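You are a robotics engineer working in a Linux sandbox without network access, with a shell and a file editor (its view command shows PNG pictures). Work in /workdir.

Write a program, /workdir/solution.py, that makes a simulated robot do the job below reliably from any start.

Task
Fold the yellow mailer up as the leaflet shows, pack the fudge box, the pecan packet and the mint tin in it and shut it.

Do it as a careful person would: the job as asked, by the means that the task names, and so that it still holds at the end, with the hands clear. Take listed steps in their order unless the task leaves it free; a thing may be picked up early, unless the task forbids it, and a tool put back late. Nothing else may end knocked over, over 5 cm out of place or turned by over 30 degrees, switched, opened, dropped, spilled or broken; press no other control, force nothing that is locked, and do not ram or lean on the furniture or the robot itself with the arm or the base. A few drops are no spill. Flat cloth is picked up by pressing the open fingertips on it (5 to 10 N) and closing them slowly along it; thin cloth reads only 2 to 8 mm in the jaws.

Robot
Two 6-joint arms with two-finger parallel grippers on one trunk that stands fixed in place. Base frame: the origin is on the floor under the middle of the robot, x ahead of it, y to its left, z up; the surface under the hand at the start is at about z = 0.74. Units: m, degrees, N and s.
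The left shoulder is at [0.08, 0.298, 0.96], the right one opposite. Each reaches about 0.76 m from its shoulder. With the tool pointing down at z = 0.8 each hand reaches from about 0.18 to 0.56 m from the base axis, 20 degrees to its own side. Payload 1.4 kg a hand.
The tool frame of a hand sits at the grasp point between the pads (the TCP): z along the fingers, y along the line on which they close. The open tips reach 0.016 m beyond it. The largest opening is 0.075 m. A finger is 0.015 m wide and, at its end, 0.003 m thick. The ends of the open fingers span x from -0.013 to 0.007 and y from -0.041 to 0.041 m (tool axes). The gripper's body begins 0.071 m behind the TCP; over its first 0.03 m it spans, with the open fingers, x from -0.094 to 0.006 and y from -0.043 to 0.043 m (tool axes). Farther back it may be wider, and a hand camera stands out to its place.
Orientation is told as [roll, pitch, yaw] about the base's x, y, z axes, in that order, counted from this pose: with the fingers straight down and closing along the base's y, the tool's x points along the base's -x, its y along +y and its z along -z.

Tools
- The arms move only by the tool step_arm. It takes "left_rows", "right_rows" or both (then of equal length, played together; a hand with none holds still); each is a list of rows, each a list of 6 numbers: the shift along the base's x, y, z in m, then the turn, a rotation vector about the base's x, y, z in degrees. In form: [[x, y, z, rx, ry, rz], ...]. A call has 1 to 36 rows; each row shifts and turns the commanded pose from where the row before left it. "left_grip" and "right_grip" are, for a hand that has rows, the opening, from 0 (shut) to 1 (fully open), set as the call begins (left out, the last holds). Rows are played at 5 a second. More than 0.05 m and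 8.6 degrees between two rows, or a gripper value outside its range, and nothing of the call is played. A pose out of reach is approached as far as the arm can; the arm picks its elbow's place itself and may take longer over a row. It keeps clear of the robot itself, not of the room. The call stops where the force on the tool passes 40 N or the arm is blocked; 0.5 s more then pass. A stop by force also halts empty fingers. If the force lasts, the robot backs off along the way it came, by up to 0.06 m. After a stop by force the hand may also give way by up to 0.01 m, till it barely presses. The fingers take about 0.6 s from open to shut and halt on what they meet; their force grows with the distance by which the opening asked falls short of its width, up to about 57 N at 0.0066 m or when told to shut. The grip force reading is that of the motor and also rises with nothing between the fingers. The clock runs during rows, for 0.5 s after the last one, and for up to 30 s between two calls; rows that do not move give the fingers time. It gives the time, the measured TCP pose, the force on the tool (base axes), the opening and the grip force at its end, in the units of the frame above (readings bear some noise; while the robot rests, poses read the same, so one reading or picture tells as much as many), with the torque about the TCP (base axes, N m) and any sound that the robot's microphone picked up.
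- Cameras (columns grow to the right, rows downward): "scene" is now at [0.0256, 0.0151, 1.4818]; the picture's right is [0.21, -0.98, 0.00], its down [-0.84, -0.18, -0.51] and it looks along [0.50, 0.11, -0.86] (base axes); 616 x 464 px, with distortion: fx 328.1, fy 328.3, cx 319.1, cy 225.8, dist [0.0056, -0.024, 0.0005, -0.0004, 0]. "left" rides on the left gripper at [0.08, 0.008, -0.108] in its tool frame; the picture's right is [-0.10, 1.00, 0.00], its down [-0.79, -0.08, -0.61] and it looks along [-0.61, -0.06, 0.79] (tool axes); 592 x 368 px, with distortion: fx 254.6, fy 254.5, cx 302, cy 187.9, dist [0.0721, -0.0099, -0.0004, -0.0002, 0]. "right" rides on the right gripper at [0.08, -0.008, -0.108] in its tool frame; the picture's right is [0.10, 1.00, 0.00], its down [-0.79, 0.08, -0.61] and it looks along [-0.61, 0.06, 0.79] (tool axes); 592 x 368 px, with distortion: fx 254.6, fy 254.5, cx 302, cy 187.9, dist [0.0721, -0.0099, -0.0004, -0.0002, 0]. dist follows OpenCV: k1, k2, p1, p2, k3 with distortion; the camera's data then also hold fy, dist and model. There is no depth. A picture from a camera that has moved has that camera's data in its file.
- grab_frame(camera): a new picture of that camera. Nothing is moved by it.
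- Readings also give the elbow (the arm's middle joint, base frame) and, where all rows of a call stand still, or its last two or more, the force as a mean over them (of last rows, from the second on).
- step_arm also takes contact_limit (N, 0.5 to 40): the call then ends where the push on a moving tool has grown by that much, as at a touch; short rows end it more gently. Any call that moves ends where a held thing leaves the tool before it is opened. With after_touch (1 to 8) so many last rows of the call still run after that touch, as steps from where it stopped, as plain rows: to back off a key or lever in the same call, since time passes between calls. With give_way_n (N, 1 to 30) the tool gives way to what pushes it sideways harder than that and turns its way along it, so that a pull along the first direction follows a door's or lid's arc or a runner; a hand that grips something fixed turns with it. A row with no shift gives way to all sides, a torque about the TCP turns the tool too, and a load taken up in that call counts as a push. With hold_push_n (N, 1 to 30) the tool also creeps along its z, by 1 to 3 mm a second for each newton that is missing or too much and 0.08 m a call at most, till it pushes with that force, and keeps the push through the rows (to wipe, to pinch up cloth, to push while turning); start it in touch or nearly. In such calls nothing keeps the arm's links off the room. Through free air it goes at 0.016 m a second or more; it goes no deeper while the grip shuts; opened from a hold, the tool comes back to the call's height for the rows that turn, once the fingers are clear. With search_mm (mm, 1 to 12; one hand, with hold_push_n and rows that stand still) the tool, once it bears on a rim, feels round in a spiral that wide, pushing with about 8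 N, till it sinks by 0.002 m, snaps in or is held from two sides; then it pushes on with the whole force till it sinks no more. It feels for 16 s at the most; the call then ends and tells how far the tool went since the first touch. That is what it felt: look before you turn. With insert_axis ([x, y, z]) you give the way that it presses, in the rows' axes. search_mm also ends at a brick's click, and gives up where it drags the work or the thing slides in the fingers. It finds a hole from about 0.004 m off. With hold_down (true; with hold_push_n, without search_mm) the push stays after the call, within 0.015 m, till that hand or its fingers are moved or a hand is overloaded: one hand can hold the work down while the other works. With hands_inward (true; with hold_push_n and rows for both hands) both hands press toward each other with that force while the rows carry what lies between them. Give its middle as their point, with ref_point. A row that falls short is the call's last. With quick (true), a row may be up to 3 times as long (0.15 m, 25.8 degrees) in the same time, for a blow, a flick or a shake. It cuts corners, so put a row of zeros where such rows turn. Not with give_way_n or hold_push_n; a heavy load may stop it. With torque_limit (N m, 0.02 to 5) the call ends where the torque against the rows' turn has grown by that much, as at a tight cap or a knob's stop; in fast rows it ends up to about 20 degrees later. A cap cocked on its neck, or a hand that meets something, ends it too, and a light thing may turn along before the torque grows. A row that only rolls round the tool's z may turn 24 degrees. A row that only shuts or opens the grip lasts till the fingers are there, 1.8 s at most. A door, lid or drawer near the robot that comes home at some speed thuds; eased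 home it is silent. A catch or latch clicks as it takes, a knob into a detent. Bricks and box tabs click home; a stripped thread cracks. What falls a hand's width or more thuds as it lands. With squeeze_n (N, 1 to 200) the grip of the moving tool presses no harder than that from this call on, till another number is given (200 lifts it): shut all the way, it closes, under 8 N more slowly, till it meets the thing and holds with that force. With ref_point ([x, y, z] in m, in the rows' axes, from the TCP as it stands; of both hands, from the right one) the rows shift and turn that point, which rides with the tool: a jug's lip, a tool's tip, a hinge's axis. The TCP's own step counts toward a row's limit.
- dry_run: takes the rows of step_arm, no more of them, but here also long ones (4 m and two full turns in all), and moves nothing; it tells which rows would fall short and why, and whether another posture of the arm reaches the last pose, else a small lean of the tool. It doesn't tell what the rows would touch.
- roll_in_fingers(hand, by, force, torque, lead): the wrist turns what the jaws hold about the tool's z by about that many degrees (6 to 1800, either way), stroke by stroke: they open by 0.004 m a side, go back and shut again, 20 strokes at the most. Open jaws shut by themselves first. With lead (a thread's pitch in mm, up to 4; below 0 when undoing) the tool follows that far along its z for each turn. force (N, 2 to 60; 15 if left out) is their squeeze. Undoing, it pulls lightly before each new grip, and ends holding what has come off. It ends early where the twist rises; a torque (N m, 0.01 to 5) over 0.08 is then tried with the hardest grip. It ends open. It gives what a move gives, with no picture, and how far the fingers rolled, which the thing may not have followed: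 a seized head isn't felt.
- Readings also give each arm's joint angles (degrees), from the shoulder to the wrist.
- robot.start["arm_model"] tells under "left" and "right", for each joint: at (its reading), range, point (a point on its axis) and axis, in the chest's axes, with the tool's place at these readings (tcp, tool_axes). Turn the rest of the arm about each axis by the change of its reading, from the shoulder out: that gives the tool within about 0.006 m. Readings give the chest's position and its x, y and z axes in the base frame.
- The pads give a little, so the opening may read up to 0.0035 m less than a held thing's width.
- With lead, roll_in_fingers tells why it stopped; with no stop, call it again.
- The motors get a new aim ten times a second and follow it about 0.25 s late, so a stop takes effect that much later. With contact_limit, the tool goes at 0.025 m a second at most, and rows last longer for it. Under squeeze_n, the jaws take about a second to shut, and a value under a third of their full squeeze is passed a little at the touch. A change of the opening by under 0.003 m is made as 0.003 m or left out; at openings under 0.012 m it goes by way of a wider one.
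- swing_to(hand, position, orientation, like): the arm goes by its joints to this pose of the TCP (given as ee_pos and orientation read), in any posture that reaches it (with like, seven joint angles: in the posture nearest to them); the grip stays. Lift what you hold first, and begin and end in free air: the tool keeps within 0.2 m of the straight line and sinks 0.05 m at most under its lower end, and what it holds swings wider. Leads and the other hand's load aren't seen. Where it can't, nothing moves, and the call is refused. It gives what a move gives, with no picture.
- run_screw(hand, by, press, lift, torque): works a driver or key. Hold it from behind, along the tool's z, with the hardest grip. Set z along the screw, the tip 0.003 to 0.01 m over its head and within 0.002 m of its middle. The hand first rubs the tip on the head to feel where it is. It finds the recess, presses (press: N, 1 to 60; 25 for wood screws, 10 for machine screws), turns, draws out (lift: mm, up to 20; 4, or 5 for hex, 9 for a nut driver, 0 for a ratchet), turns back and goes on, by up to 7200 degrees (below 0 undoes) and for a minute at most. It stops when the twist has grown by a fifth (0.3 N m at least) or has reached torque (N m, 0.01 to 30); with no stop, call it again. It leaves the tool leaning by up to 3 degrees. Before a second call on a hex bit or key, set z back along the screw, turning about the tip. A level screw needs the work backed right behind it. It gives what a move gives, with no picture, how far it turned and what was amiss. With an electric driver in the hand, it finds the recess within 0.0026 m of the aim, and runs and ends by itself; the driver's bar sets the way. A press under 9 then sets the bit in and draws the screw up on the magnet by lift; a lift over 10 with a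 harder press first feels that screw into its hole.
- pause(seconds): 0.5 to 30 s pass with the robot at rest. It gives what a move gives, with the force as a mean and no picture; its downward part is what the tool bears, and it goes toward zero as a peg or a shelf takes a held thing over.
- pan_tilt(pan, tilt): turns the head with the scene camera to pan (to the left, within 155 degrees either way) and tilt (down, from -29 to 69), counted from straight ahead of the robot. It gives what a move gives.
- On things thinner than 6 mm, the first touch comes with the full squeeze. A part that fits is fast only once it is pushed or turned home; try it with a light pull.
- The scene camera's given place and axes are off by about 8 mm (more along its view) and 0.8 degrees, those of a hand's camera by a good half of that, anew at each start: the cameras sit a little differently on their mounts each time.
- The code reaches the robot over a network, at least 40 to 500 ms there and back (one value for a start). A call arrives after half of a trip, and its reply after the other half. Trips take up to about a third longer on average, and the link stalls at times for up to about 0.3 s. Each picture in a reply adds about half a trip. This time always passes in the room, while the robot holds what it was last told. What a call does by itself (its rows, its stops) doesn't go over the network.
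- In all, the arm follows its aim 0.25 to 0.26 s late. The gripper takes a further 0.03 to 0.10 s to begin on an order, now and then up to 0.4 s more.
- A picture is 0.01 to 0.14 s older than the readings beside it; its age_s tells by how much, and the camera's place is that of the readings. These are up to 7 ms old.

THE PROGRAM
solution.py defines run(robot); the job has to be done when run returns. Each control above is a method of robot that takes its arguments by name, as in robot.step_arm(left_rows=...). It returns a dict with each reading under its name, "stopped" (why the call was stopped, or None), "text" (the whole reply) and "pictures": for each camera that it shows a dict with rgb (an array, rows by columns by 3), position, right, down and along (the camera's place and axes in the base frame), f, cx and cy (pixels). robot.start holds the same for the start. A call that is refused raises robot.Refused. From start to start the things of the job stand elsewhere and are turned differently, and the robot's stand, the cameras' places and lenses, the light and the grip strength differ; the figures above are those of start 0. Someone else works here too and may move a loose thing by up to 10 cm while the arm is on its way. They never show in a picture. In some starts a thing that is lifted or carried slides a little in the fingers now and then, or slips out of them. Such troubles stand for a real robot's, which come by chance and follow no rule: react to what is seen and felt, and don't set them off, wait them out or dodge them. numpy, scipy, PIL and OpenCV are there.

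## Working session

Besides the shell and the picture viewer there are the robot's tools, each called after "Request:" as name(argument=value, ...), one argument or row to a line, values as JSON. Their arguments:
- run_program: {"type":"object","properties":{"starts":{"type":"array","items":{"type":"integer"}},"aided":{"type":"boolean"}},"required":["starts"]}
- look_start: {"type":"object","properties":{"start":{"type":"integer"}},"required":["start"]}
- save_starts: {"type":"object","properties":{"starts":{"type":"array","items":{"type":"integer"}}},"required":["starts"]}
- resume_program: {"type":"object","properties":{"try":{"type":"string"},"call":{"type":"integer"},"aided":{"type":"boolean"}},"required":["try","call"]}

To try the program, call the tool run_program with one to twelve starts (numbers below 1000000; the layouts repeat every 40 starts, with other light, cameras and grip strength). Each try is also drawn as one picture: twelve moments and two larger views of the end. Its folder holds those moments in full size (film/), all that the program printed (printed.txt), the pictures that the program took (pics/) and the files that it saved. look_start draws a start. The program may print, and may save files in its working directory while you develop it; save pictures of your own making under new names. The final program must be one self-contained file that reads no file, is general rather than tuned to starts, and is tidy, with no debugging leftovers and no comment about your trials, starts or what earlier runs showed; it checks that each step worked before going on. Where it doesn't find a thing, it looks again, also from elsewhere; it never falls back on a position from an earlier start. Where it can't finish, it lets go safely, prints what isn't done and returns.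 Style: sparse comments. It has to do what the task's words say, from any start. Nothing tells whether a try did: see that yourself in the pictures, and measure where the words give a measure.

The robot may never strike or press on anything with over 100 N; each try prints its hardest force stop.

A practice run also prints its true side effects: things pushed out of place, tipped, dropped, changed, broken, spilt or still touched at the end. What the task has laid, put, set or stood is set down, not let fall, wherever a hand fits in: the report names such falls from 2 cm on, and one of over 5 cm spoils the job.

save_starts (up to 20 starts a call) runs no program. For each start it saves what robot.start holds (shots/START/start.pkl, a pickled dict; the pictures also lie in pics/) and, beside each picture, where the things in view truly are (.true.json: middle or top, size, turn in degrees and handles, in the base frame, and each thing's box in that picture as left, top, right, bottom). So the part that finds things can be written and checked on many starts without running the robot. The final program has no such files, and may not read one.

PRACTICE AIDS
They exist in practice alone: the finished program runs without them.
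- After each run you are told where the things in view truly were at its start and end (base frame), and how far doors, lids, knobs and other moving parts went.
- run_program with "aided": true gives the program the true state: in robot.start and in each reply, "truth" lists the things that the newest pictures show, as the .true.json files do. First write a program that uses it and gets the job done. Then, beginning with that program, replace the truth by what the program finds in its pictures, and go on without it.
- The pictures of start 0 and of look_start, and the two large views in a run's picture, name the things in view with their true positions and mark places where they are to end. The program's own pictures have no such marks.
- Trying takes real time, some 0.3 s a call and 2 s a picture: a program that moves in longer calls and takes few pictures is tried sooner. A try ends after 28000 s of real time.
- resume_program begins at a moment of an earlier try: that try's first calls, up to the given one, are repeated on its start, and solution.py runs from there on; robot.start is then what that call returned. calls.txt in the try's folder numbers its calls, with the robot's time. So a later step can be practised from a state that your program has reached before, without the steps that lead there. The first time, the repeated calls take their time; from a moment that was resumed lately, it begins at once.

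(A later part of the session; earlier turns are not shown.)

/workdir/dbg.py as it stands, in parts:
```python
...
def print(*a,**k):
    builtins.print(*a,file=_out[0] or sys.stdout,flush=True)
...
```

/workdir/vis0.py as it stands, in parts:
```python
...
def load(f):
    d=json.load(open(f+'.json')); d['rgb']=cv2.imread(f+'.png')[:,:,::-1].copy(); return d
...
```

```bash
cd /workdir && cat sight.py pack.py
```

```text
from see import *

VANTAGES = (55, 90, 180, .13), (75, 150, 120, .1), (55, 135, 230, .11), (70, 110, 70, .11), (40, 80, 170, .14)


def apart(shape, t, yaw):
    """How far, in mm, the mailer's flaps lie from where that place and turn would have them."""
    return np.linalg.norm(shape.t - t) / MM + 2 * abs(wrap(shape.yaw - yaw))


def hand_axes(back, camera):
    """Tool axes from the direction fingertip to wrist and the side on which the camera is to be."""
    z = -unit(back)
    x = unit(camera - z * (z @ camera))
    return np.array([x, np.cross(z, x), z]).T


def slope(elevation, azimuth):
    return np.array([cos(elevation) * cos(azimuth), cos(elevation) * sin(azimuth), sin(elevation)])


class Sight(Body):
    """Keeps the mailer's frame (t, R), and fits the arms and cameras to pictures of the flat blank."""

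    def __init__(self, robot):
        super().__init__(robot)
        self.start = {key: robot.start[key] for key in ('arm_model', 'chest axes', 'chest position')}
        self.error = {h: np.zeros(18) for h in HANDS}
        self.scene_error, self.backdrop = (np.zeros(3), np.eye(3)), 0
        self.angles, self.doubts = dict.fromkeys(PANELS, 0.), {}

    def mount(self, hand, error):
        """A hand camera's place and axes, seen from the fingertips."""
        s = -SIGN[hand]
        along = unit([-.609, -.06 * s, .791])
        right = unit(np.cross([-.787, -.078 * s, -.612], along))
        return [.08, .0078 * s, -.1083] - TIP + error[12:15], rotation(error[15:]) @ np.array([right, np.cross(along, right), along]).T

    def look(self, camera):
        return self.view(camera, self.call('grab_frame', camera=camera)['pictures'][camera])

    def view(self, camera, picture):
        view = View(picture)
        if camera == 'scene':
            view.p, view.R = view.p + self.scene_error[0], self.scene_error[1] @ view.R
            view.hidden |= self.backdrop
            for hand in HANDS:
                (tip, R), elbow = self.felt(hand), np.array(self.reply[hand + '_elbow'])
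                view.hide_hand(tip, R, self.reply[hand + '_grip_width'], 4)
                for limb in ((self.arm[hand].real.points[0], elbow, .075), (elbow, tip + R @ [-.04, 0, -.25], .07), (tip + R @ [-.04, 0, -.13], tip + R @ [-.06, 0, -.22], .08),
                             (tip + R @ [0, 0, -.128], tip + R @ [.083, 0, -.128], .028)):
                    view.hide_limb(*limb)
            return view
        arm = self.arm[camera]
        place, axes = self.mount(camera, np.zeros(18))
        view.q = arm.read.solve(view.p - view.R @ axes.T @ place, view.R @ axes.T, arm.joints(self.reply), .1)[0]
        view.tip, view.tool = arm.place(view.q)
        place, axes = self.mount(camera, self.error[camera])
        view.p, view.R = view.tip + view.tool @ place, view.tool @ axes
        return view

    def note_backdrop(self, view, leaflet):
        """Keeps which pixels tell nothing of the mailer: the robot's chest, and yellow things beyond the work."""
        x, y = np.meshgrid(*map(np.arange, view.hidden.shape[::-1]))
        ground = view.on_plane(np.stack([x, y], -1), TABLE).reshape(*x.shape, 3)
        beyond = ((ground - leaflet[0]) @ unit(np.cross(leaflet[1] - leaflet[0], Z)) > .008) | (abs(ground[..., 1]) > .58)
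        self.backdrop = cv2.dilate(np.uint8(beyond & (view.share > .33)), np.ones((5, 5))) | (ground[..., 0] < .21)

    def away(self, *hands):
        self.play({h: self.swing(h, np.array([.25, -SIGN[h] * .45, 1.]), turn(Y, -20) @ DOWN) for h in hands or HANDS})

    def vantage(self, hand, target, back, camera, distance):
        """A pose from which the hand's camera sees the target past the fingertips."""
        R = hand_axes(back, camera)
        tip = target - distance * R @ unit([-.082, 0, .124])
        return tip, R

    def shoot(self, hand):
        view, width = self.look(hand), self.reply[hand + '_grip_width']
        corners = [np.array([.0065, s * (width / 2 + .001), 0]) for s in ((-1, 1) if width > .01 else (0,))]
        tips = [(corner, view.apex(view.project(view.tip + view.tool @ corner))) for corner in corners]
        view.hide_hand(view.tip, view.tool, width)
        t, yaw, _ = find_blank(view, self.t, 48, self.yaw() + np.arange(-8, 9, 2))
        R = turn(Z, yaw)
        if place_camera(view, t, R) >= 80:
            return dict(hand=hand, q=view.q, p=R.T @ (view.p - t), R=R.T @ view.R, lens=(view.K, view.dist), tips=[tip for tip in tips if tip[1] is not None])

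    def yaw(self):
        return np.degrees(np.arctan2(self.R[1, 0], self.R[0, 0]))

    def adjust(self, shots, seen_from_above):
        """Fits the arms' errors and the blank's place to the hand cameras' shots."""
        spread = np.r_[[.035] * 6, [.003] * 3, [.009] * 3, [.007] * 3, [.008] * 3]
        lens = View.__new__(View)

        def unpack(x):
            return dict(zip(HANDS, x[:36].reshape(2, 18) * spread)), seen_from_above.t + np.r_[.02 * x[36:38], 0], turn(Z, seen_from_above.yaw + 3 * x[38])

        def residuals(x):
            errors, t, R = unpack(x)
            chains, parts = {h: Chain(self.start, h, errors[h][:12]) for h in HANDS}, [x / 1.5]
            for shot in shots:
                tip, tool = chains[shot['hand']].forward(shot['q'])[:2]
                (lens.p, lens.R), (lens.K, lens.dist) = self.mount(shot['hand'], errors[shot['hand']]), shot['lens']
                seen = R @ shot['R'] @ lens.R.T
                parts += [(t + R @ shot['p'] - seen @ lens.p - tip) / .002, rotvec(seen @ tool.T) / .008]
                parts += [(lens.project(corner) - pixel) / .7 for corner, pixel in shot['tips']]
            return np.concatenate(parts)
        self.error, self.t, self.R = unpack(least_squares(residuals, np.zeros(39), 5))
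        for h in HANDS:
            self.arm[h].real = Chain(self.start, h, self.error[h][:12])

    def survey(self):
        """Finds the flat blank and the leaflet from above, then fits both arms and all cameras to the blank."""
        self.away()
        scene = self.look('scene')
        t, yaw, share = find_blank(scene, (.42, 0), 320, range(0, 360, 4))
        if share < .65:
            raise Trouble('the flat mailer is not in sight')
        blank, shots = Shape(scene, t, yaw, self.angles).fitted(self.angles, {}), []
        self.t, self.R = blank.t, turn(Z, blank.yaw)
        self.align(scene)
        for hand in HANDS:
            s = -SIGN[hand]
            for elevation, azimuth, camera, distance in VANTAGES:
                for pull in (0, .04, .08, .12):
                    target = self.t + self.R @ [0, .02, 0] + pull * unit((self.arm[hand].real.points[0] - self.t) * [1, 1, 0])
                    try:
                        self.play({hand: self.swing(hand, *self.vantage(hand, target, slope(elevation, s * azimuth), slope(0, s * camera), distance))}, 3, **{hand + '_grip': 1})
                    except OutOfReach:
                        continue
                    shot = self.shoot(hand)
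                    if apart(find_mailer(self.look('scene'), blank.t, blank.yaw, self.angles, {})[0], blank.t, blank.yaw) > 12:
                        raise Moved('the mailer has moved')
                    if shot:
                        shots.append(shot)
                        self.adjust(shots, blank)
                    break
            self.away(hand)
            if sum(shot['hand'] == hand for shot in shots) < 2:
                raise Trouble(f'the {hand} camera does not see the mailer')
        scene = self.look('scene')
        if apart(find_mailer(scene, blank.t, blank.yaw, self.angles, {})[0], blank.t, blank.yaw) > 4:
            raise Moved('the mailer has moved')
        self.align(scene)
        self.surveyed()

    def align(self, scene):
        """Fits the scene camera to the blank, and finds the leaflet with it."""
        place_camera(scene, self.t, self.R, (.01, .025))
        self.scene_error = scene.p - scene.told[0], scene.R @ scene.told[1].T
        score, foot = find_leaflet(scene)
        if score < .8:
            raise Trouble('the leaflet is not in sight')
        self.foot, self.leaflet, self.edge = foot, foot[:, 0].min(), foot[:, 0].mean() - .46
        self.note_backdrop(scene, foot)

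    def expect(self, panel, angle, doubt=3):
        self.angles[panel], self.doubts[panel] = angle, doubt

    def glance(self):
        shape, share = find_mailer(self.look('scene'), self.t, self.yaw(), self.angles, self.doubts)
        self.seen(shape, share)
        return shape, share

    def locate(self):
        """Finds the mailer and the angles of its doubtful panels from above; tells how far it is from where it was thought to be."""
        shape, share = self.glance()
        if share < .6:
            raise Trouble('the mailer does not look as it should')
        moved = apart(shape, self.t, self.yaw())
        self.t, self.R = shape.t, turn(Z, shape.yaw)
        self.angles.update({name: shape.angles[name] for name, doubt in self.doubts.items() if doubt > 5})
        self.doubts = {name: min(doubt, 10) for name, doubt in self.doubts.items()}
        return moved
from steps import *

LEAN = 33


def grasp(middle, yaw, lean):
    """The grip across an item whose underside has this middle; the hand leans along it, toward yaw."""
    along = slope(0, yaw)
    return middle + (.006 + .0065 * abs(sin(lean))) * Z - .005 * sin(lean) * along, hand_axes(Z * cos(lean) + along * sin(lean), along)


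class Packer(Folder):
    def views(self):
        yield self.look('scene')
        for x, y in ((.27, .42), (.3, .25), (.52, .33)):
            for hand in HANDS:
                pose = self.vantage(hand, np.array([x, -SIGN[hand] * y, TABLE]), Z, -X if x > .4 else SIGN[hand] * -Y, .2)
                if self.arm[hand].margin([pose]) > 0:
                    self.play({hand: self.swing(hand, *pose)}, 2, **{hand + '_grip': 1})
                    view = self.look(hand)
                    self.away(hand)
                    yield view

    def spot(self, *names):
        """Where these items lie on the table: the middle of the underside and the turn."""
        found = {}
        for view in self.views():
            for name in set(names) - set(found):
                reach = (self.leaflet - .1) / 2 / MM
                _, middle, yaw = find_item(view, name, (.13 + MM * reach, 0), (reach, 600), range(0, 180, 12), 3)
                score, middle, yaw = find_item(view, name, middle, 6, yaw + np.arange(-10, 11, 2), 1)
                self.seen_item(name, score, middle, yaw)
                if score > 1.15:
                    found[name] = middle, yaw
            if len(found) == len(names):
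                self.items.update(found)
                return
        raise Trouble(f'the {min(set(names) - set(found))} is not in sight')

    def grasp_room(self, hand, middle, yaw, lean):
        tip, R = grasp(middle, yaw, lean)
        return self.arm[hand].margin([(tip, R), (tip + .035 * Z, R), (tip - .06 * R[:, 2] + .02 * Z, R)])

    def plan_grasp(self, name, leans):
        middle, yaw = self.items[name]
        hands = HANDS if middle[1] > 0 else HANDS[::-1]
        for need in (10, 8 if LEAN in leans else 3):
            for hand in hands[:1 + (abs(middle[1]) < .1)]:
                for lean in leans:
                    room, best = max((self.grasp_room(hand, middle, a, lean), a) for a in (yaw, yaw + 180))
                    if room > need and (name, lean) not in self.shunned:
                        return hand, best, lean

    def pick(self, name, hand, yaw, lean):
        middle = self.items[name][0]
        tip, R = grasp(middle, yaw, lean)
        self.hover(hand, tip, R, .075, .02 * Z - .06 * R[:, 2])
        self.move(hand, (None,))
        score, middle, yaw = find_item(self.look(hand), name, middle, 20, yaw + np.arange(-24, 25, 2), 1)
        self.seen_item(name, score, middle, yaw)
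        if score < 1:
            raise Moved(f'the {name} is not where it was')
        tip, R = grasp(middle, yaw, lean)
        self.follow(hand, [(tip - gap * R[:, 2], R, 0 * Z) for gap in (.04, .03, .022, 0)])
        self.move(hand, (None,), grip=0, squeeze_n=15, hold=6)
        self.say('grip', hand)
        self.check_load(hand, name)
        self.loaded = True
        self.move(hand, (tip + .032 * Z,), step=.02)

    def check_load(self, hand, name):
        if abs(self.width(hand) - MM * ITEMS[name][1]) > .006:
            raise Trouble(f'the {name} is not in the fingers')

    def set_down(self, hand, name, middle, yaw, lean):
        tip, R = grasp(middle, yaw, lean)
        self.move(hand, (tip + .01 * Z, R), (tip - .002 * Z,), (None, None, -2 * Z), step=.01, hold=1)
        self.say('set', hand)
        self.check_load(hand, name)
        if self.tip(hand)[2] > tip[2] + .009:
            return False
        self.loaded = False
        self.move(hand, (tip, R, 0 * Z), grip=(ITEMS[name][1] + 16) / 75, squeeze_n=200, hold=3)
        return True

    def clearance(self, middle):
        """How far a place is beyond the room that the flat blank needs where it lies and where it is turned."""
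        if self.angles['front'] > 25:
            return np.linalg.norm(middle - self.t) - .25
        blank = self.t + self.outline() @ self.R.T
        return min(np.linalg.norm(middle[:2] - (.38, 0)) - .36, np.linalg.norm((blank - middle)[:, :2], axis=1).min() - .09)

    def berth(self, name, hand, lean):
        """A free place at that hand's side, where it can set the item down now and take it for packing later."""
        others = np.array([middle for other, (middle, _) in self.items.items() if other != name] + [np.zeros(3)])
        places = [np.array([x, -SIGN[hand] * y, TABLE]) for x in np.arange(self.edge + .06, min(self.leaflet - .07, .55), .02) for y in np.arange(.26, .47, .02)]
        places = [p for p in places if np.linalg.norm(others - p, axis=1).min() > .105]
        places.sort(key=lambda p: np.linalg.norm(p - self.items[name][0]) - 8 * min(self.clearance(p), .02))
        for later, now in ((14, 12), (14, 4), (8, 3)):
            for place in places:
                for yaw in 180 + SIGN[hand] * np.array([20, 45]):
                    if self.grasp_room(hand, place, yaw, LEAN) > later and self.grasp_room(hand, place, yaw, lean) > now:
                        return place, yaw
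        raise Trouble(f'there is no room for the {name}')

    def off_leaflet(self, point):
        along, offset = unit(self.foot[1] - self.foot[0]), point - self.foot.mean(0)
        return offset @ np.cross(along, Z) < -.01 or abs(offset @ along) > .23

    def plan_rake(self, name):
        middle, yaw = self.items[name]
        hand = LEFT if middle[1] > 0 else RIGHT
        way = (self.arm[hand].real.points[0] + .36 * X - middle) * [1, 1, 0]
        heading = np.degrees(np.arctan2(way[1], way[0]))
        half = MM * min(ITEMS[name][0] / max(abs(cos(heading - yaw)), .01), ITEMS[name][1] / max(abs(sin(heading - yaw)), .01)) / 2
        for lean in (0, 20, 30, 40, 50, 56):
            start = middle - unit(way) * (half + .014 + .014 * np.tan(np.radians(lean))) + .005 * Z
            end = start + unit(way) * min(.11, np.linalg.norm(way) + .015)
            for camera in (90, -90):
                R = hand_axes(slope(90 - lean, heading), slope(0, heading + camera))
                if self.off_leaflet(start) and self.arm[hand].margin([(start, R), (start + .04 * Z, R), (end, R)]) > 3:
                    return hand, start, end, R
        raise Trouble(f'the {name} is out of reach')

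    def rake(self, name):
        """Draws an item that no hand can grip to where one can."""
        hand, start, end, R = self.plan_rake(name)
        self.hover(hand, start, R, 0, .08 * Z + .05 * unit(end - start))
        self.move(hand, (start + .04 * Z, R), (start,), (end,), step=.01, hold=1)
        self.say('raked', hand)
        self.lift(hand, .02 * Z - .008 * unit(end - start), .08 * Z)
        self.away(hand)

    def park(self, name):
        for _ in range(4):
            plan = self.plan_grasp(name, (0, 12, 24, -15, -30))
            if plan:
                break
            self.rake(name)
            self.shunned.clear()
            self.spot(name)
        else:
            raise Trouble(f'the {name} is out of reach')
        hand, _, lean = plan
        place, yaw = self.berth(name, hand, lean)
        try:
            self.pick(name, *plan)
        except OutOfReach:
            self.shunned.add((name, lean))
            raise
        self.play({hand: self.glide(hand, *grasp(place + .032 * Z, yaw, lean))})
        if not self.set_down(hand, name, place, yaw, lean):
            raise Trouble(f'the {name} does not come down')
        self.lift(hand, .08 * Z)
        self.away(hand)
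        self.items[name] = place, yaw

    def clear_table(self):
        self.locate()
        self.spot(*ITEMS)
        for name in sorted(ITEMS, key=lambda name: self.clearance(self.items[name][0])):
            middle = self.items[name][0]
            if self.clearance(middle) < -.01 and self.clearance(self.berth(name, LEFT if middle[1] > 0 else RIGHT, 0)[0]) > self.clearance(middle) + .02:
                self.park(name)
                self.locate()

    def packed(self, name, floor):
        view = self.look('scene')
        score, middle, yaw = find_item(view, name, self.t, (26, 60), range(0, 180, 10), 2, TABLE + MM * floor)
        self.seen_item(name, score, middle, yaw)
        centre = view.grid(self.point(LEFT, 0, 8, 0), 15, 3, TABLE + MM * (floor + ITEMS[name][2]))[1]
        return score > .35 and (view.sample(view.share, centre) < .42).mean() > .25

    def lay_in(self, name, floor):
        self.spot(name)
        if not self.plan_grasp(name, [LEAN]) or self.clearance(self.items[name][0]) < 0:
            self.park(name)
            self.spot(name)
        plan = self.plan_grasp(name, [LEAN])
        if not plan:
            raise Trouble(f'the {name} does not lie as it should')
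        hand, aim = plan[0], (105 - ITEMS[name][0]) / 4
        self.pick(name, *plan)
        self.locate()

        def at(x, y, z):
            return grasp(self.point(hand, x, y, z), self.yaw() - 90, LEAN)
        self.play({hand: self.glide(hand, *at(240, -20, 32))})
        self.move(hand, at(170, -20, 38), at(150, -20, 82), at(20, -20, 82), at(0, -5, 82))
        for y in (aim, aim + 8, aim - 8):
            self.move(hand, (*at(0, y, 78), 0 * Z), step=.01, hold=1)
            self.say('over', hand)
            if self.set_down(hand, name, self.point(hand, 0, 13, floor), self.yaw() - 90, LEAN):
                break
        else:
            raise Trouble(f'the {name} does not come down')
        self.move(hand, at(0, 0, floor + 30), at(0, -20, 90), at(160, -30, 110), step=.025)
        self.away(hand)

    def pack(self, name, floor):
        """Lays an item into the box, on what lies there, with its underside so many mm above the table."""
        if not self.packed(name, floor):
            self.centre()
            self.lay_in(name, floor)
            self.locate()
            if not self.packed(name, floor):
                raise Trouble(f'the {name} is not in the box')
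        del self.items[name]
```

```bash
cd /workdir && python3 -c "
import pickle,numpy as np,json,glob
F=pickle.load(open('tmp/feet.pkl','rb'))
for n,f in F.items():
    T={}
    for g in glob.glob(f'shots/{n}/pics/*.true.json'):
        for t in json.load(open(g))['things']: T[t['name']]=t
    m=T['yellow mailer']
    print(n,f[:,:2].round(3).tolist(),np.round(m['centre'][:2],2),round(m['yaw']),[ (k[:3],np.round(T[k]['centre'][:2],2).tolist()) for k in T if k!='yellow mailer'])
"; cat dbg.py; cat build.py; cat full.py
```

```text
import sys,pickle,glob,os,time,traceback,datetime
from core import *
from dev import tsum,SH
np.set_printoptions(precision=4,suppress=True,linewidth=200)
def readlog(d):
    f=open((glob.glob(f'/workdir/runs/{d}/log.pkl') or sorted(glob.glob(f'/workdir/runs/{d}*/log.pkl')))[0],'rb'); o=[]
    while True:
        try: o.append(pickle.load(f))
        except Exception: return o
_out=[None]
import builtins
def print(*a,**k):
    builtins.print(*a,file=_out[0] or sys.stdout,flush=True)
class Dbg:
    def dinit(s,resume=None):
        s.n=0; s.log=open('log.pkl','wb'); s.fake=type(s.robot).__name__=='Fake'; s.digest=[]; s.wall0=datetime.datetime.now()
        if not s.fake: _out[0]=open('dbg.txt','w')
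        if isinstance(resume,list):
            def gap(r):
                e=[e for e in readlog(r[0]) if e['n']<=r[1]][-1]['d']
                return np.abs(np.array(e['start']['chest position'])-s.robot.start['chest position']).sum()*1e3+sum(np.abs(np.array(e['reply'][h+'_ee_pos'])-s.robot.start[h+'_ee_pos']).sum()*1e3 for h in HANDS)+abs(e['reply']['time']-s.robot.start['time'])/20
            resume=min(resume,key=gap); print('resumed',resume)
        if resume:
            L=readlog(resume[0]); last=[e for e in L if e['n']<=resume[1] and e['name']!='state' or e['n']==resume[1] and len(resume)>2 and e['args']==resume[2]][-1]
            last=[e for e in L if e['n']<=resume[1]][-1] if len(resume)==2 else last
            pickle.dump(last,s.log)
            s.__dict__.update(last['d']); s.n=resume[1]; s.digest=[]
            b=glob.glob(f'/workdir/runs/{resume[0]}*/backdrop.pkl')
            if b: s.backdrop=pickle.load(open(b[0],'rb')); pickle.dump(s.backdrop,open('backdrop.pkl','wb'))
            if s.fake:
                for h in HANDS: s.robot.c[h]=list(s.arm[h].command); s.robot.q[h]=s.arm[h].q
    def dump(s,name='state',a=None):
        d={k:v for k,v in s.__dict__.items() if k not in('robot','log','n','fake','backdrop','digest','wall0','left_to_do') and not callable(v)}; d['reply']={k:v for k,v in s.reply.items() if k not in('pictures','arm_model')}
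        pickle.dump(dict(n=s.n,name=name,args=a,d=d),s.log); s.log.flush()
    def call(s,name,**a):
        r=super().call(name,**a); s.n+=1
        s.dump(name,a)
        if name=='grab_frame' and not s.fake:
            p=r['pictures'][a['camera']]; pickle.dump(p,open(f"p{s.n:03d}_{a['camera']}.pkl",'wb'))
        ex=' '.join(l for l in r['text'].split('\n') if not l.startswith(('time','left_','right_','chest','head','left joints','right joints')))
        ex=re.sub(r'stops so far: \d+(, the hardest at \d+ N)?','',ex)
        if ex.strip() and name!='grab_frame': print(f'  <{s.n}>',ex[:200])
        return r
    def say(s,tag,*hs):
        o=f'[{s.n}] {tag} '
        for h in hs:
            t=s.tip(h); e=s.arm[h].place()[0]-t; F=np.array(s.reply[h+'_force'])
            if hasattr(s,'R'): t,e,F=s.R.T@(t-s.t),s.R.T@e,s.R.T@F
            o+=f'{h[0]}{np.round(t*1e3).astype(int)} e{np.round(e*1e3).astype(int)} F{np.round(F).astype(int)} w{s.reply[h+"_grip_width"]*1e3:.1f}/{s.reply[h+"_gripper_force"]:.0f} '.replace('  ',' ').replace('  ',' ').replace('[ ','[')
        print(o,'|',tsum(s.reply)); s.dump()
    def truthpose(s):
        for t in s.reply.get('truth',[]):
            if t['name']=='yellow mailer': return np.array([*t['centre'][:2],.74]),turn(Z,t['yaw'])
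    def surveyed(s):
        s.gauge=(np.zeros(3),np.eye(3))
        if s.truthpose(): t,R=s.truthpose(); G=s.R@R.T; s.gauge=(s.t-G@t,G); s.note('SURVEY gauge',(s.t-t)*1e3,np.degrees(rotvec(G))[2:],'foot',s.foot[:,:2].ravel())
        pickle.dump(s.backdrop,open('backdrop.pkl','wb'))
    def note(s,*a):
        o=f"[{s.n}] {s.reply.get('time',0):.0f}s "+' '.join(str(np.round(np.array(x,float),2) if isinstance(x,(tuple,np.ndarray)) else x) for x in a); print(o); s.dump('state',str(a[0]))
        if a[0] in('TROUBLE','END'): s.digest.append(o+' | '+tsum(s.reply))
    def seen(s,shape,share):
        o=f'[{s.n}] see q{share:.2f} '
        if s.truthpose() and hasattr(s,'gauge'):
            t,R=s.truthpose(); t,R=s.gauge[0]+s.gauge[1]@t,s.gauge[1]@R
            e=R.T@(shape.t-t)*1e3; a=wrap(shape.yaw-np.degrees(np.arctan2(R[1,0],R[0,0]))); o+=f'err({e[0]:.1f},{e[1]:.1f},{a:.1f}) '
            if np.linalg.norm(e)+2*abs(a)>9: s.digest.append(o)
        o+=f'moved {np.linalg.norm(shape.t-s.t)*1e3:.0f}/{wrap(shape.yaw-s.yaw()):.0f} '+' '.join(f'{SHORT[n]}~{shape.angles[n]:.0f}' for n,d in s.doubts.items() if d>5)
        print(o,'|',tsum(s.reply))
    def seen_item(s,name,score,middle,yaw):
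        o=f'[{s.n}] item {name} {score:.2f} {middle[:2].round(3)} {yaw:.0f}'
        for t in s.reply.get('truth',[]):
            if t['name']==name: o+=f" err{np.round((middle-s.gauge[0]-s.gauge[1]@t['centre'])[:2]*1e3)} {wrap(yaw-t['yaw'],180):.0f} tilt {t['tilt']}"
        print(o)
    def guarded(s,f,*a):
        try: f(*a)
        except Exception as e:
            traceback.print_exc(file=_out[0] or sys.stdout,limit=-3); s.digest.append(f'[{s.n}] FAILED {e!r}')
        s.note('END',s.wall0.strftime('%H:%M:%S'),datetime.datetime.now().strftime('%H:%M:%S'))
        builtins.print('DIGEST\n'+'\n'.join(x[:170] for x in s.digest[-8:]))
NAMES={'front wall':'front','back wall':'back','lid':'lid','tuck flap':'flap'}
for h in HANDS: NAMES.update({f'{h} front ear':f'{h} front ear',f'{h} back ear':f'{h} back ear',f'{h} outer wall':f'{h} wall',f'{h} wall top':f'{h} rim',f'{h} inner wall':f'{h} liner',f'{h} lid wing':f'{h} wing'})
SHORT={v:SH[k] for k,v in NAMES.items()}
def where(s): return '>'.join(f.name for f in traceback.extract_tb(sys.exc_info()[2])[2:])
Dbg.where=where
def rest_of_work(s,first):
    real=s.insist; on=[False]
    def insist(step,*a,**k):
        on[0]|=(step.__name__,*a)[:len(first.split())]==tuple(first.split())
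        if on[0]: return real(step,*a,**k)
    s.insist=insist; s.surveyed=lambda:None; call=s.call; s.call=lambda n,**k: call(n,**k) if n!='pan_tilt' else None
    s.work(); del s.insist,s.surveyed,s.call
Dbg.rest_of_work=rest_of_work
"""Joins the parts into one file, without the logging."""
import re,sys,ast
parts=[]
for f in 'core see sight steps pack job'.split():
    s=open(f'/workdir/{f}.py').read()
    if f!='core': s=re.sub(r'^from \w+(\.\w+)? import .*\n','',s,flags=re.M)
    s=re.sub(r'^ *self\.(say|note|seen|seen_item|surveyed)\(.*\n','',s,flags=re.M)
    parts.append(s.strip('\n'))
s='\n\n\n'.join(parts)+'\n'
s=s.replace('from scipy.spatial','from scipy.ndimage import map_coordinates\nfrom scipy.spatial',1)
s=s.replace("            except Trouble as trouble:\n                self.withdraw","            except Trouble:\n                self.withdraw")
s='"""Folds the yellow mailer up, packs the fudge box, the pecan packet and the mint tin in it and shuts it."""\n'+s
ast.parse(s); assert not re.search(r'self\.(say|note|seen|where|surveyed)\(',s)
open(sys.argv[1] if len(sys.argv)>1 else '/workdir/solution.py','w').write(s); print(len(s.split('\n')),'lines')
import sys; sys.path.insert(0,'/workdir')
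from dbg import *
from job import *
class B(Dbg,Job): pass
def run(robot):
    b=B(robot); b.dinit(); b.guarded(b.work)Traceback (most recent call last):
  File "<string>", line 9, in <module>
    print(n,f[:,:2].round(3).tolist(),np.round(m['centre'][:2],2),round(m['yaw']),[ (k[:3],np.round(T[k]['centre'][:2],2).tolist()) for k in T if k!='yellow mailer'])
                                                                                                    ~~~~^^^^^^^^^^
KeyError: 'centre'
```

```bash
cd /workdir && cat see.py
```

```text
from core import *
from scipy.ndimage import map_coordinates

TABLE = .74
MM = .001
HALF = 1.35
ITEMS = {'fudge box': (85, 48, 18), 'pecan packet': (75, 50, 17), 'mint tin': (70, 44, 17)}
REDNESS = {'fudge box': (-.04, .39), 'pecan packet': (.39, 2), 'mint tin': (-2, -.12)}
FINGER = (0, .01, .002), (.05, .052, .02), (.075, .105, .035), (.095, .105, .04)


def mirrored(half):
    return half + [(-x, y) for x, y in half[::-1]]


def make_panels():
    """Each panel's parent, a point and the direction of its crease, and its outline, in mm on the flat blank."""
    panels = {
        'base': (None, (0, 0), X, mirrored([(93.4, -54), (93.4, 54)])),
        'front': ('base', (0, -54), -X, mirrored([(4, -108.6), (9, -112.5), (11, -119), (90, -119), (90, -54)])),
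        'back': ('base', (0, 54), X, mirrored([(90, 54), (90, 119)])),
        'lid': ('back', (0, 119), X, mirrored([(82, 119), (82, 223.7)])),
        'flap': ('lid', (0, 223.7), X, mirrored([(77, 223.7), (77, 264), (74.6, 273), (68, 279.4), (59, 281.8)]))}
    ear = [(90, 57), (136, 57), (138.3, 60), (138.3, 104), (116, 117), (90, 117.5)]
    wing = [(82, 121), (95, 124), (110, 134), (125, 150), (137.7, 168), (137.7, 199), (82, 216.5)]
    for side, s in SIGN.items():
        for name, parent, outline in (
                ('front ear', 'front', [(x, -y) for x, y in ear]), ('back ear', 'back', ear), ('wing', 'lid', wing),
                ('wall', 'base', [(93.4, -55.4), (158.3, -55.4), (158.3, 55.4), (93.4, 55.4)]),
                ('rim', side + ' wall', [(158.3, -50.8), (165.1, -50.8), (165.1, 50.8), (158.3, 50.8)]),
                ('liner', side + ' rim', [(165.1, -50.8), (228, -49.5), (228, 49.5), (165.1, 50.8)])):
            panels[f'{side} {name}'] = parent, (s * outline[0][0], 0), -s * Y, [(s * x, y) for x, y in outline]
    for name, (parent, point, axis, outline) in panels.items():
        order = 1 if cv2.contourArea(np.float32(outline), True) > 0 else -1
        panels[name] = parent, np.r_[point, 0.], axis, np.c_[outline[::order], np.zeros(len(outline))]
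    return panels


PANELS = make_panels()


def fold(angles):
    """Each panel's axes and origin in the mailer's frame."""
    frames = {'base': (np.eye(3), HALF * Z)}
    for name, (parent, point, axis, _) in PANELS.items():
        if parent:
            (R, t), bend = frames[parent], turn(axis, angles.get(name, 0))
            frames[name] = R @ bend, t + R @ (point - bend @ point)
    return frames


def border(outline, step=4):
    """Points along an outline, with its directions and the outward ones."""
    marks = []
    for a, b in zip(outline, np.roll(outline, -1, 0)):
        n = max(1, int(np.linalg.norm(b - a) / step))
        marks += [(a + (b - a) * (k + .5) / n, unit(b - a), np.cross(unit(b - a), Z)) for k in range(n)]
    return np.swapaxes(marks, 0, 1)


BORDERS = {name: border(panel[3]) for name, panel in PANELS.items()}


def least_squares(residuals, x, rounds=3):
    for _ in range(rounds):
        r = residuals(x)
        J = np.array([residuals(x + 1e-5 * e) - r for e in np.eye(len(x))]).T / 1e-5
        w = (1 + r ** 2 / 4) ** -.5
        x = x - np.linalg.lstsq(J * w[:, None], r * w, rcond=None)[0]
    return x


class View:
    """A picture with its camera."""

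    def __init__(self, picture):
        self.rgb = picture['rgb']
        self.p = np.array(picture['position'], float)
        self.R = Rotation.from_matrix(np.array([picture[k] for k in ('right', 'down', 'along')]).T).as_matrix()
        self.told = self.p, self.R
        self.K = np.array([[picture['f'], 0, picture['cx']], [0, picture.get('fy', picture['f']), picture['cy']], [0, 0, 1.]])
        self.dist = np.array(picture.get('dist', [0] * 5), float)
        r, g, b = np.moveaxis(self.rgb.astype(np.float32), 2, 0)
        self.yellow = np.minimum(r, 1.4 * g) - b
        self.share = self.yellow / (np.maximum(r, g) + 12)
        self.hidden = np.zeros(r.shape, np.uint8)

    def project(self, points):
        c = (points - self.p) @ self.R
        x, y = np.moveaxis(c[..., :2] / np.maximum(c[..., 2:], .001), -1, 0)
        k1, k2, p1, p2, k3 = self.dist
        r = np.minimum(x * x + y * y, 3)
        gain = 1 + r * (k1 + r * (k2 + r * k3))
        bent = np.stack([x * gain + 2 * p1 * x * y + p2 * (r + 2 * x * x), y * gain + 2 * p2 * x * y + p1 * (r + 2 * y * y)], -1)
        return np.clip(bent * np.diag(self.K)[:2] + self.K[:2, 2], -3000, 3000)

    def on_plane(self, pixels, z):
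        flat = cv2.undistortPoints(np.array(pixels, float).reshape(-1, 1, 2), self.K, self.dist).reshape(-1, 2)
        rays = np.c_[flat, np.ones(len(flat))] @ self.R.T
        return self.p + rays * (z - self.p[2]) / rays[:, 2:]

    def sample(self, image, pixels, outside=0):
        return map_coordinates(image, [pixels[..., 1], pixels[..., 0]], order=1, cval=outside, output=np.float32)

    def evidence(self):
        return np.float32(np.where(self.share > .42, 1, np.where(self.rgb.max(2) > 30, -1, 0)) * (self.hidden == 0))

    def clear(self, pixels):
        return self.sample(self.hidden, pixels, 1) == 0

    def grid(self, middle, reach, cell, z):
        """The points of a level grid about the middle, and their pixels; reach and cell are in mm."""
        x, y = np.meshgrid(*[m + MM * cell * np.arange(-(r // cell), r // cell + 1) for m, r in zip(middle, reach * np.ones(2))])
        points = np.stack([x, y, np.full(x.shape, z)], -1)
        return points, self.project(points)

    def hide_limb(self, a, b, radius):
        for point in np.linspace(a, b, 12):
            cv2.circle(self.hidden, np.int32(self.project(point)), int(radius * self.K[0, 0] / max((point - self.p) @ self.R[:, 2], .1)), 1, -1)

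    def hide_hand(self, tip, R, width, margin=8):
        mask = np.zeros_like(self.hidden)
        parts = [[(x, y, -up) for up in (.078, .11) for x in (-.105, .006) for y in (-.055, .055)]]
        for s in (-1, 1):
            parts.append([point for up, back, thick in FINGER for point in ((.005, s * width / 2, -up), (.005, s * (width / 2 + thick), -up), (-back, s * width / 2, -up))])
        for part in parts:
            cv2.fillConvexPoly(mask, cv2.convexHull(np.int32(self.project(tip + np.array(part) @ R.T))), 1)
        self.hidden |= cv2.dilate(mask, np.ones((2 * margin + 1,) * 2))

    def apex(self, near):
        """Where a fingertip ends in front of the card, close to that pixel."""
        u, v = np.meshgrid(near[0] + np.arange(-30, 30, .25), near[1] + np.arange(-26, 26, .25))
        yellow = self.sample(self.yellow, np.stack([u, v], -1))
        card = self.sample(self.share, np.stack([u, v], -1)) > .45
        if card.mean() < .5:
            return None
        level = cv2.blur(yellow * card, (41, 41)) / (cv2.blur(np.float32(card), (41, 41)) + 1e-6)
        labels = cv2.connectedComponents(np.uint8(yellow <= np.maximum(.55 * level, 15)))[1]
        finger = labels == np.bincount(labels[-1][labels[-1] > 0], minlength=2)[1:].argmax() + 1
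        if not finger.any():
            return None
        top = v[finger].min()
        end, stem = finger & (v < top + 1.5), finger & (abs(v - top - 6) < .5)
        if top < v.min() + 2 or not stem.any() or np.ptp(u[stem]) > 14 or abs(u[stem].mean() - u[end].mean()) > 4:
            return None
        return np.array([u[end].mean(), top])


def flat_shape(yaw, cell=4, size=300):
    image = np.zeros((2 * size // cell + 1,) * 2, np.float32)
    for panel in PANELS.values():
        cv2.fillPoly(image, [np.int32((panel[3] @ turn(Z, yaw).T + size)[:, :2] / cell * 16)], 1, shift=4)
    return image


def find_blank(view, middle, reach, yaws, cell=4):
    """The place and turn at which the flat blank covers the yellow best, and the share of it that is seen yellow."""
    points, pixels = view.grid(middle, reach + 300, cell, TABLE + .0027)
    evidence = np.float32(np.where(view.sample(view.share, pixels) > .42, 1, -.4) * view.clear(pixels))
    best = -np.inf,
    for yaw in yaws:
        shape = flat_shape(yaw, cell)
        _, score, _, (i, j) = cv2.minMaxLoc(cv2.matchTemplate(evidence, shape, cv2.TM_CCORR))
        best = max(best, (score / shape.sum(), *points[j + 300 // cell, i + 300 // cell, :2], yaw))
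    return np.array([best[1], best[2], TABLE]), best[3], best[0]


def flat_outline():
    shape, marks = flat_shape(0, 1), np.concatenate(list(BORDERS.values()), 1)
    outside = [shape[tuple(np.int32(np.round(marks[0] + d * marks[2] + 300))[:, 1::-1].T)] == 0 for d in (2, 4, 6)]
    return marks[:, np.all(outside, 0)]


OUTLINE = flat_outline()


def outward(view, points, along, out):
    """The pixels of points on an edge, the outward directions there, and the pixels per mm."""
    pixels = view.project(points)
    step = view.project(points + MM * along) - pixels
    scale = np.linalg.norm(step, axis=1, keepdims=True) + 1e-9
    across = step[:, ::-1] * [1, -1] / scale
    return pixels, across * np.sign(((view.project(points + MM * out) - pixels) * across).sum(1, keepdims=True)), scale


def match_edge(view, pixels, across, reach):
    """For pixels of the card's outline: the nearby edge of the yellow, and which were found."""
    steps = np.arange(-reach - 3, reach + 3.1, .5)
    line = pixels[:, None] + across[:, None] * steps[:, None]
    yellow, share = view.sample(view.yellow, line), view.sample(view.share, line)
    rows = np.arange(len(pixels))[:, None]
    window = (yellow[:, 4:-8] - yellow[:, 8:-4]).argmax(1)[:, None] + np.arange(1, 12)
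    slope = yellow[rows, window]
    offset = steps[window[:, 0]] + .5 * np.clip((slope - slope[:, -1:]) / (slope[:, :1] - slope[:, -1:] + .001), 0, 1).sum(1) - .25
    found = (share[rows, window][:, 0] > .45) & (share[rows, window][:, -1] < .3) & view.clear(line[rows, window]).all(1) & view.clear(pixels)
    return pixels + across * offset[:, None], found


def place_camera(view, t, R, spread=(.02, .05)):
    """Moves the camera to where it sees the flat blank as pictured; tells how much of the outline fits."""
    points, along, out = OUTLINE @ R.T
    points = t + MM * (points + 2 * HALF * Z)
    p, axes, x = view.p, view.R, np.zeros(6)

    def residuals(x):
        view.p, view.R = p + spread[0] * x[:3], rotation(spread[1] * x[3:]) @ axes
        return np.r_[((view.project(points) - edge) * across * np.sqrt(np.minimum(scale, 1))).sum(1)[found] / max(.5, reach / 4), x]
    for reach in (20, 20, 12, 8, 4, 3):
        pixels, across, scale = outward(view, points, along, out)
        edge, found = match_edge(view, pixels, across, reach)
        x = least_squares(residuals, x)
        misfit = residuals(x)[:-6]
    return int((abs(misfit) < 2.5).sum())


class Shape:
    """The partly folded mailer as a camera sees it."""

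    def __init__(self, view, t, yaw, angles):
        self.view, self.t, self.yaw, self.angles = view, t, yaw, angles
        self.faces, R = {}, turn(Z, yaw)
        for name, (axes, origin) in fold(angles).items():
            axes, origin = R @ axes, t + MM * R @ origin
            self.faces[name] = axes, origin + MM * HALF * axes[:, 2] * np.sign((view.p - origin) @ axes[:, 2])

    def changed(self, shift=0, yaw=0, angles={}):
        return Shape(self.view, self.t + shift, self.yaw + yaw, {**self.angles, **angles})

    def mask(self):
        mask = np.zeros_like(self.view.hidden)
        for name, (axes, origin) in self.faces.items():
            cv2.fillPoly(mask, [np.int32(16 * self.view.project(origin + MM * PANELS[name][3] @ axes.T))], 1, shift=4)
        return mask

    def marks(self):
        return np.concatenate([BORDERS[name] @ axes.T * [[[MM]], [[1]], [[1]]] + np.outer(X, origin)[:, None] for name, (axes, origin) in self.faces.items()], 1)

    def score(self, evidence):
        return float(evidence[self.mask() > 0].sum())

    def slid(self, evidence, reach):
        """The best score within so many pixels, and the shape that is moved there."""
        mask = self.mask()
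        left, top, width, height = cv2.boundingRect(mask)
        area = np.pad(evidence, reach)[top:top + height + 2 * reach, left:left + width + 2 * reach]
        _, score, _, place = cv2.minMaxLoc(cv2.matchTemplate(area, np.float32(mask[top:top + height, left:left + width]), cv2.TM_CCORR))
        middle = self.view.project(self.t + .02 * Z)
        return score, self.changed(np.diff(self.view.on_plane([middle, middle + place - reach], TABLE + .02), axis=0)[0])

    def fitted(self, expected, doubts):
        """The shape whose outline lies on the edges of the yellow, with its angles near those expected."""
        names, shape = list(doubts), self
        spread = np.array([doubts[name] for name in names], float)
        x = np.r_[0, 0, 0, [(self.angles[name] - expected[name]) / doubts[name] for name in names]]

        def build(x):
            return self.changed(np.r_[.02 * x[:2], 0], 5 * x[2], dict(zip(names, [expected[name] for name in names] + spread * x[3:])))

        def residuals(x):
            return np.r_[((self.view.project(build(x).marks()[0][used]) - edge[used]) * across[used]).sum(1) / max(.7, reach / 3), x]
        for reach in (5, 3, 2):
            mask, (pixels, across, _) = shape.mask(), outward(self.view, *shape.marks())
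            edge, used = match_edge(self.view, pixels, across, reach)
            for step in (-2.5, 2, 4):
                used &= (self.view.sample(mask, pixels + step * across) > .5) == (step < 0)
            x = least_squares(residuals, x, 2)
            shape = build(x)
        return shape


def find_mailer(view, t, yaw, expected, doubts):
    """The shape near the expected one that explains the yellow best, and the share of the yellow that it explains."""
    evidence, start = view.evidence(), Shape(view, t, yaw, expected)
    near = cv2.dilate(start.mask(), np.ones((101, 101)))
    total, best = (evidence[near > 0] > 0).sum() + 1, (-np.inf, start)
    loose = [name for name in doubts if doubts[name] > 5]

    def bend(shape):
        for name in loose:
            tries = [shape.changed(angles={name: a}) for a in np.arange(-2.5, 2.6, .25) * doubts[name] + expected[name] if -6 < a < 115]
            shape = max(tries, key=lambda s: s.score(evidence) - 12 * ((s.angles[name] - expected[name]) / doubts[name]) ** 2)
        return shape
    for yaws, reach in (([0], 4), (range(-12, 13, 4), 25), (range(-60, 61, 6), 60)):
        backs = expected['back'] + doubts['back'] * np.arange(-1.5, 1.6, .75) if 'back' in loose else [expected['back']]
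        shape = max((start.changed(0, a, {'back': back}).slid(evidence, reach) for a in yaws for back in backs), key=lambda found: found[0])[1]
        shape = bend(bend(shape).slid(evidence, 5)[1]).fitted(expected, doubts)
        best = max(best, (shape.score(evidence) / total, shape), key=lambda found: found[0])
        if best[0] > .9:
            break
    return best[1], best[0]


def find_leaflet(view):
    """The two ends of the foot of the white board that stands behind the work, or None."""
    points, pixels = view.grid((.72, 0), (260, 620), 4, TABLE)
    white = np.log(view.sample(view.rgb.min(2), pixels) + 12)
    u, v = np.meshgrid(*[np.arange(-240, 241, 4)] * 2)
    best = 0, None
    for yaw in range(-24, 25, 2):
        depth, along = u * cos(yaw) + v * sin(yaw), v * cos(yaw) - u * sin(yaw)
        steps = [(abs(along - middle) < 45) * np.sign(depth) * (abs(depth) < 18) for middle in (-135, -45, 45, 135)]
        steps += [(abs(depth - 30) < 20) * np.sign(190 - end * along) * (abs(end * along - 190) < 30) * 1 for end in (-1, 1)]
        steps = np.array([cv2.filter2D(white, -1, np.float32(step / (step > 0).sum())) for step in steps])
        score = (steps[:4].min(0) + steps.mean(0)) * (abs(points[..., 1]) < .42)
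        if score.max() > best[0]:
            best = score.max(), points[np.unravel_index(score.argmax(), score.shape)] + np.outer([-.19, .19], turn(Z, yaw)[:, 1])
    return best


def find_item(view, name, middle, reach, yaws, cell, floor=TABLE):
    """The score, place and turn of the best white label in a rim of that item's colour."""
    length, width, height = ITEMS[name]
    points, pixels = view.grid(middle, np.add(reach, 48), cell, floor + MM * height)
    image = np.stack([view.sample(view.rgb[..., k], pixels) for k in (0, 1)], -1) + 5
    pale = np.log(image.min(2) + 7)
    u, v = np.meshgrid(*[cell * np.arange(-(48 // cell), 48 // cell + 1)] * 2)
    best, inner = (-np.inf,), (slice(48 // cell, -(48 // cell)),) * 2
    for yaw in yaws:
        a, b = u * cos(yaw) + v * sin(yaw), v * cos(yaw) - u * sin(yaw)
        sides = []
        for out, along in ((a - .435 * length, b / width), (-a - .435 * length, b / width), (b - .39 * width, a / length), (-b - .39 * width, a / length)):
            kernel = -out * np.exp(-out ** 2 / 14) * (abs(along) < .36)
            sides.append(cv2.filter2D(pale, -1, kernel / np.where(kernel > 0, kernel[kernel > 0].sum(), -kernel[kernel < 0].sum()))[inner])
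        rim = cv2.filter2D(image, -1, np.float32(abs(np.maximum(abs(a) - .435 * length, abs(b) - .39 * width) - 4) < 4))[inner]
        redness = np.log(rim[..., 0] / rim[..., 1])
        score = (np.mean(sides, 0) + np.min(sides, 0)) * (redness > REDNESS[name][0]) * (redness < REDNESS[name][1])
        k = np.unravel_index(score.argmax(), score.shape)
        best = max(best, (score[k], points[inner][k] - MM * height * Z, yaw), key=lambda found: found[0])
    return best
```

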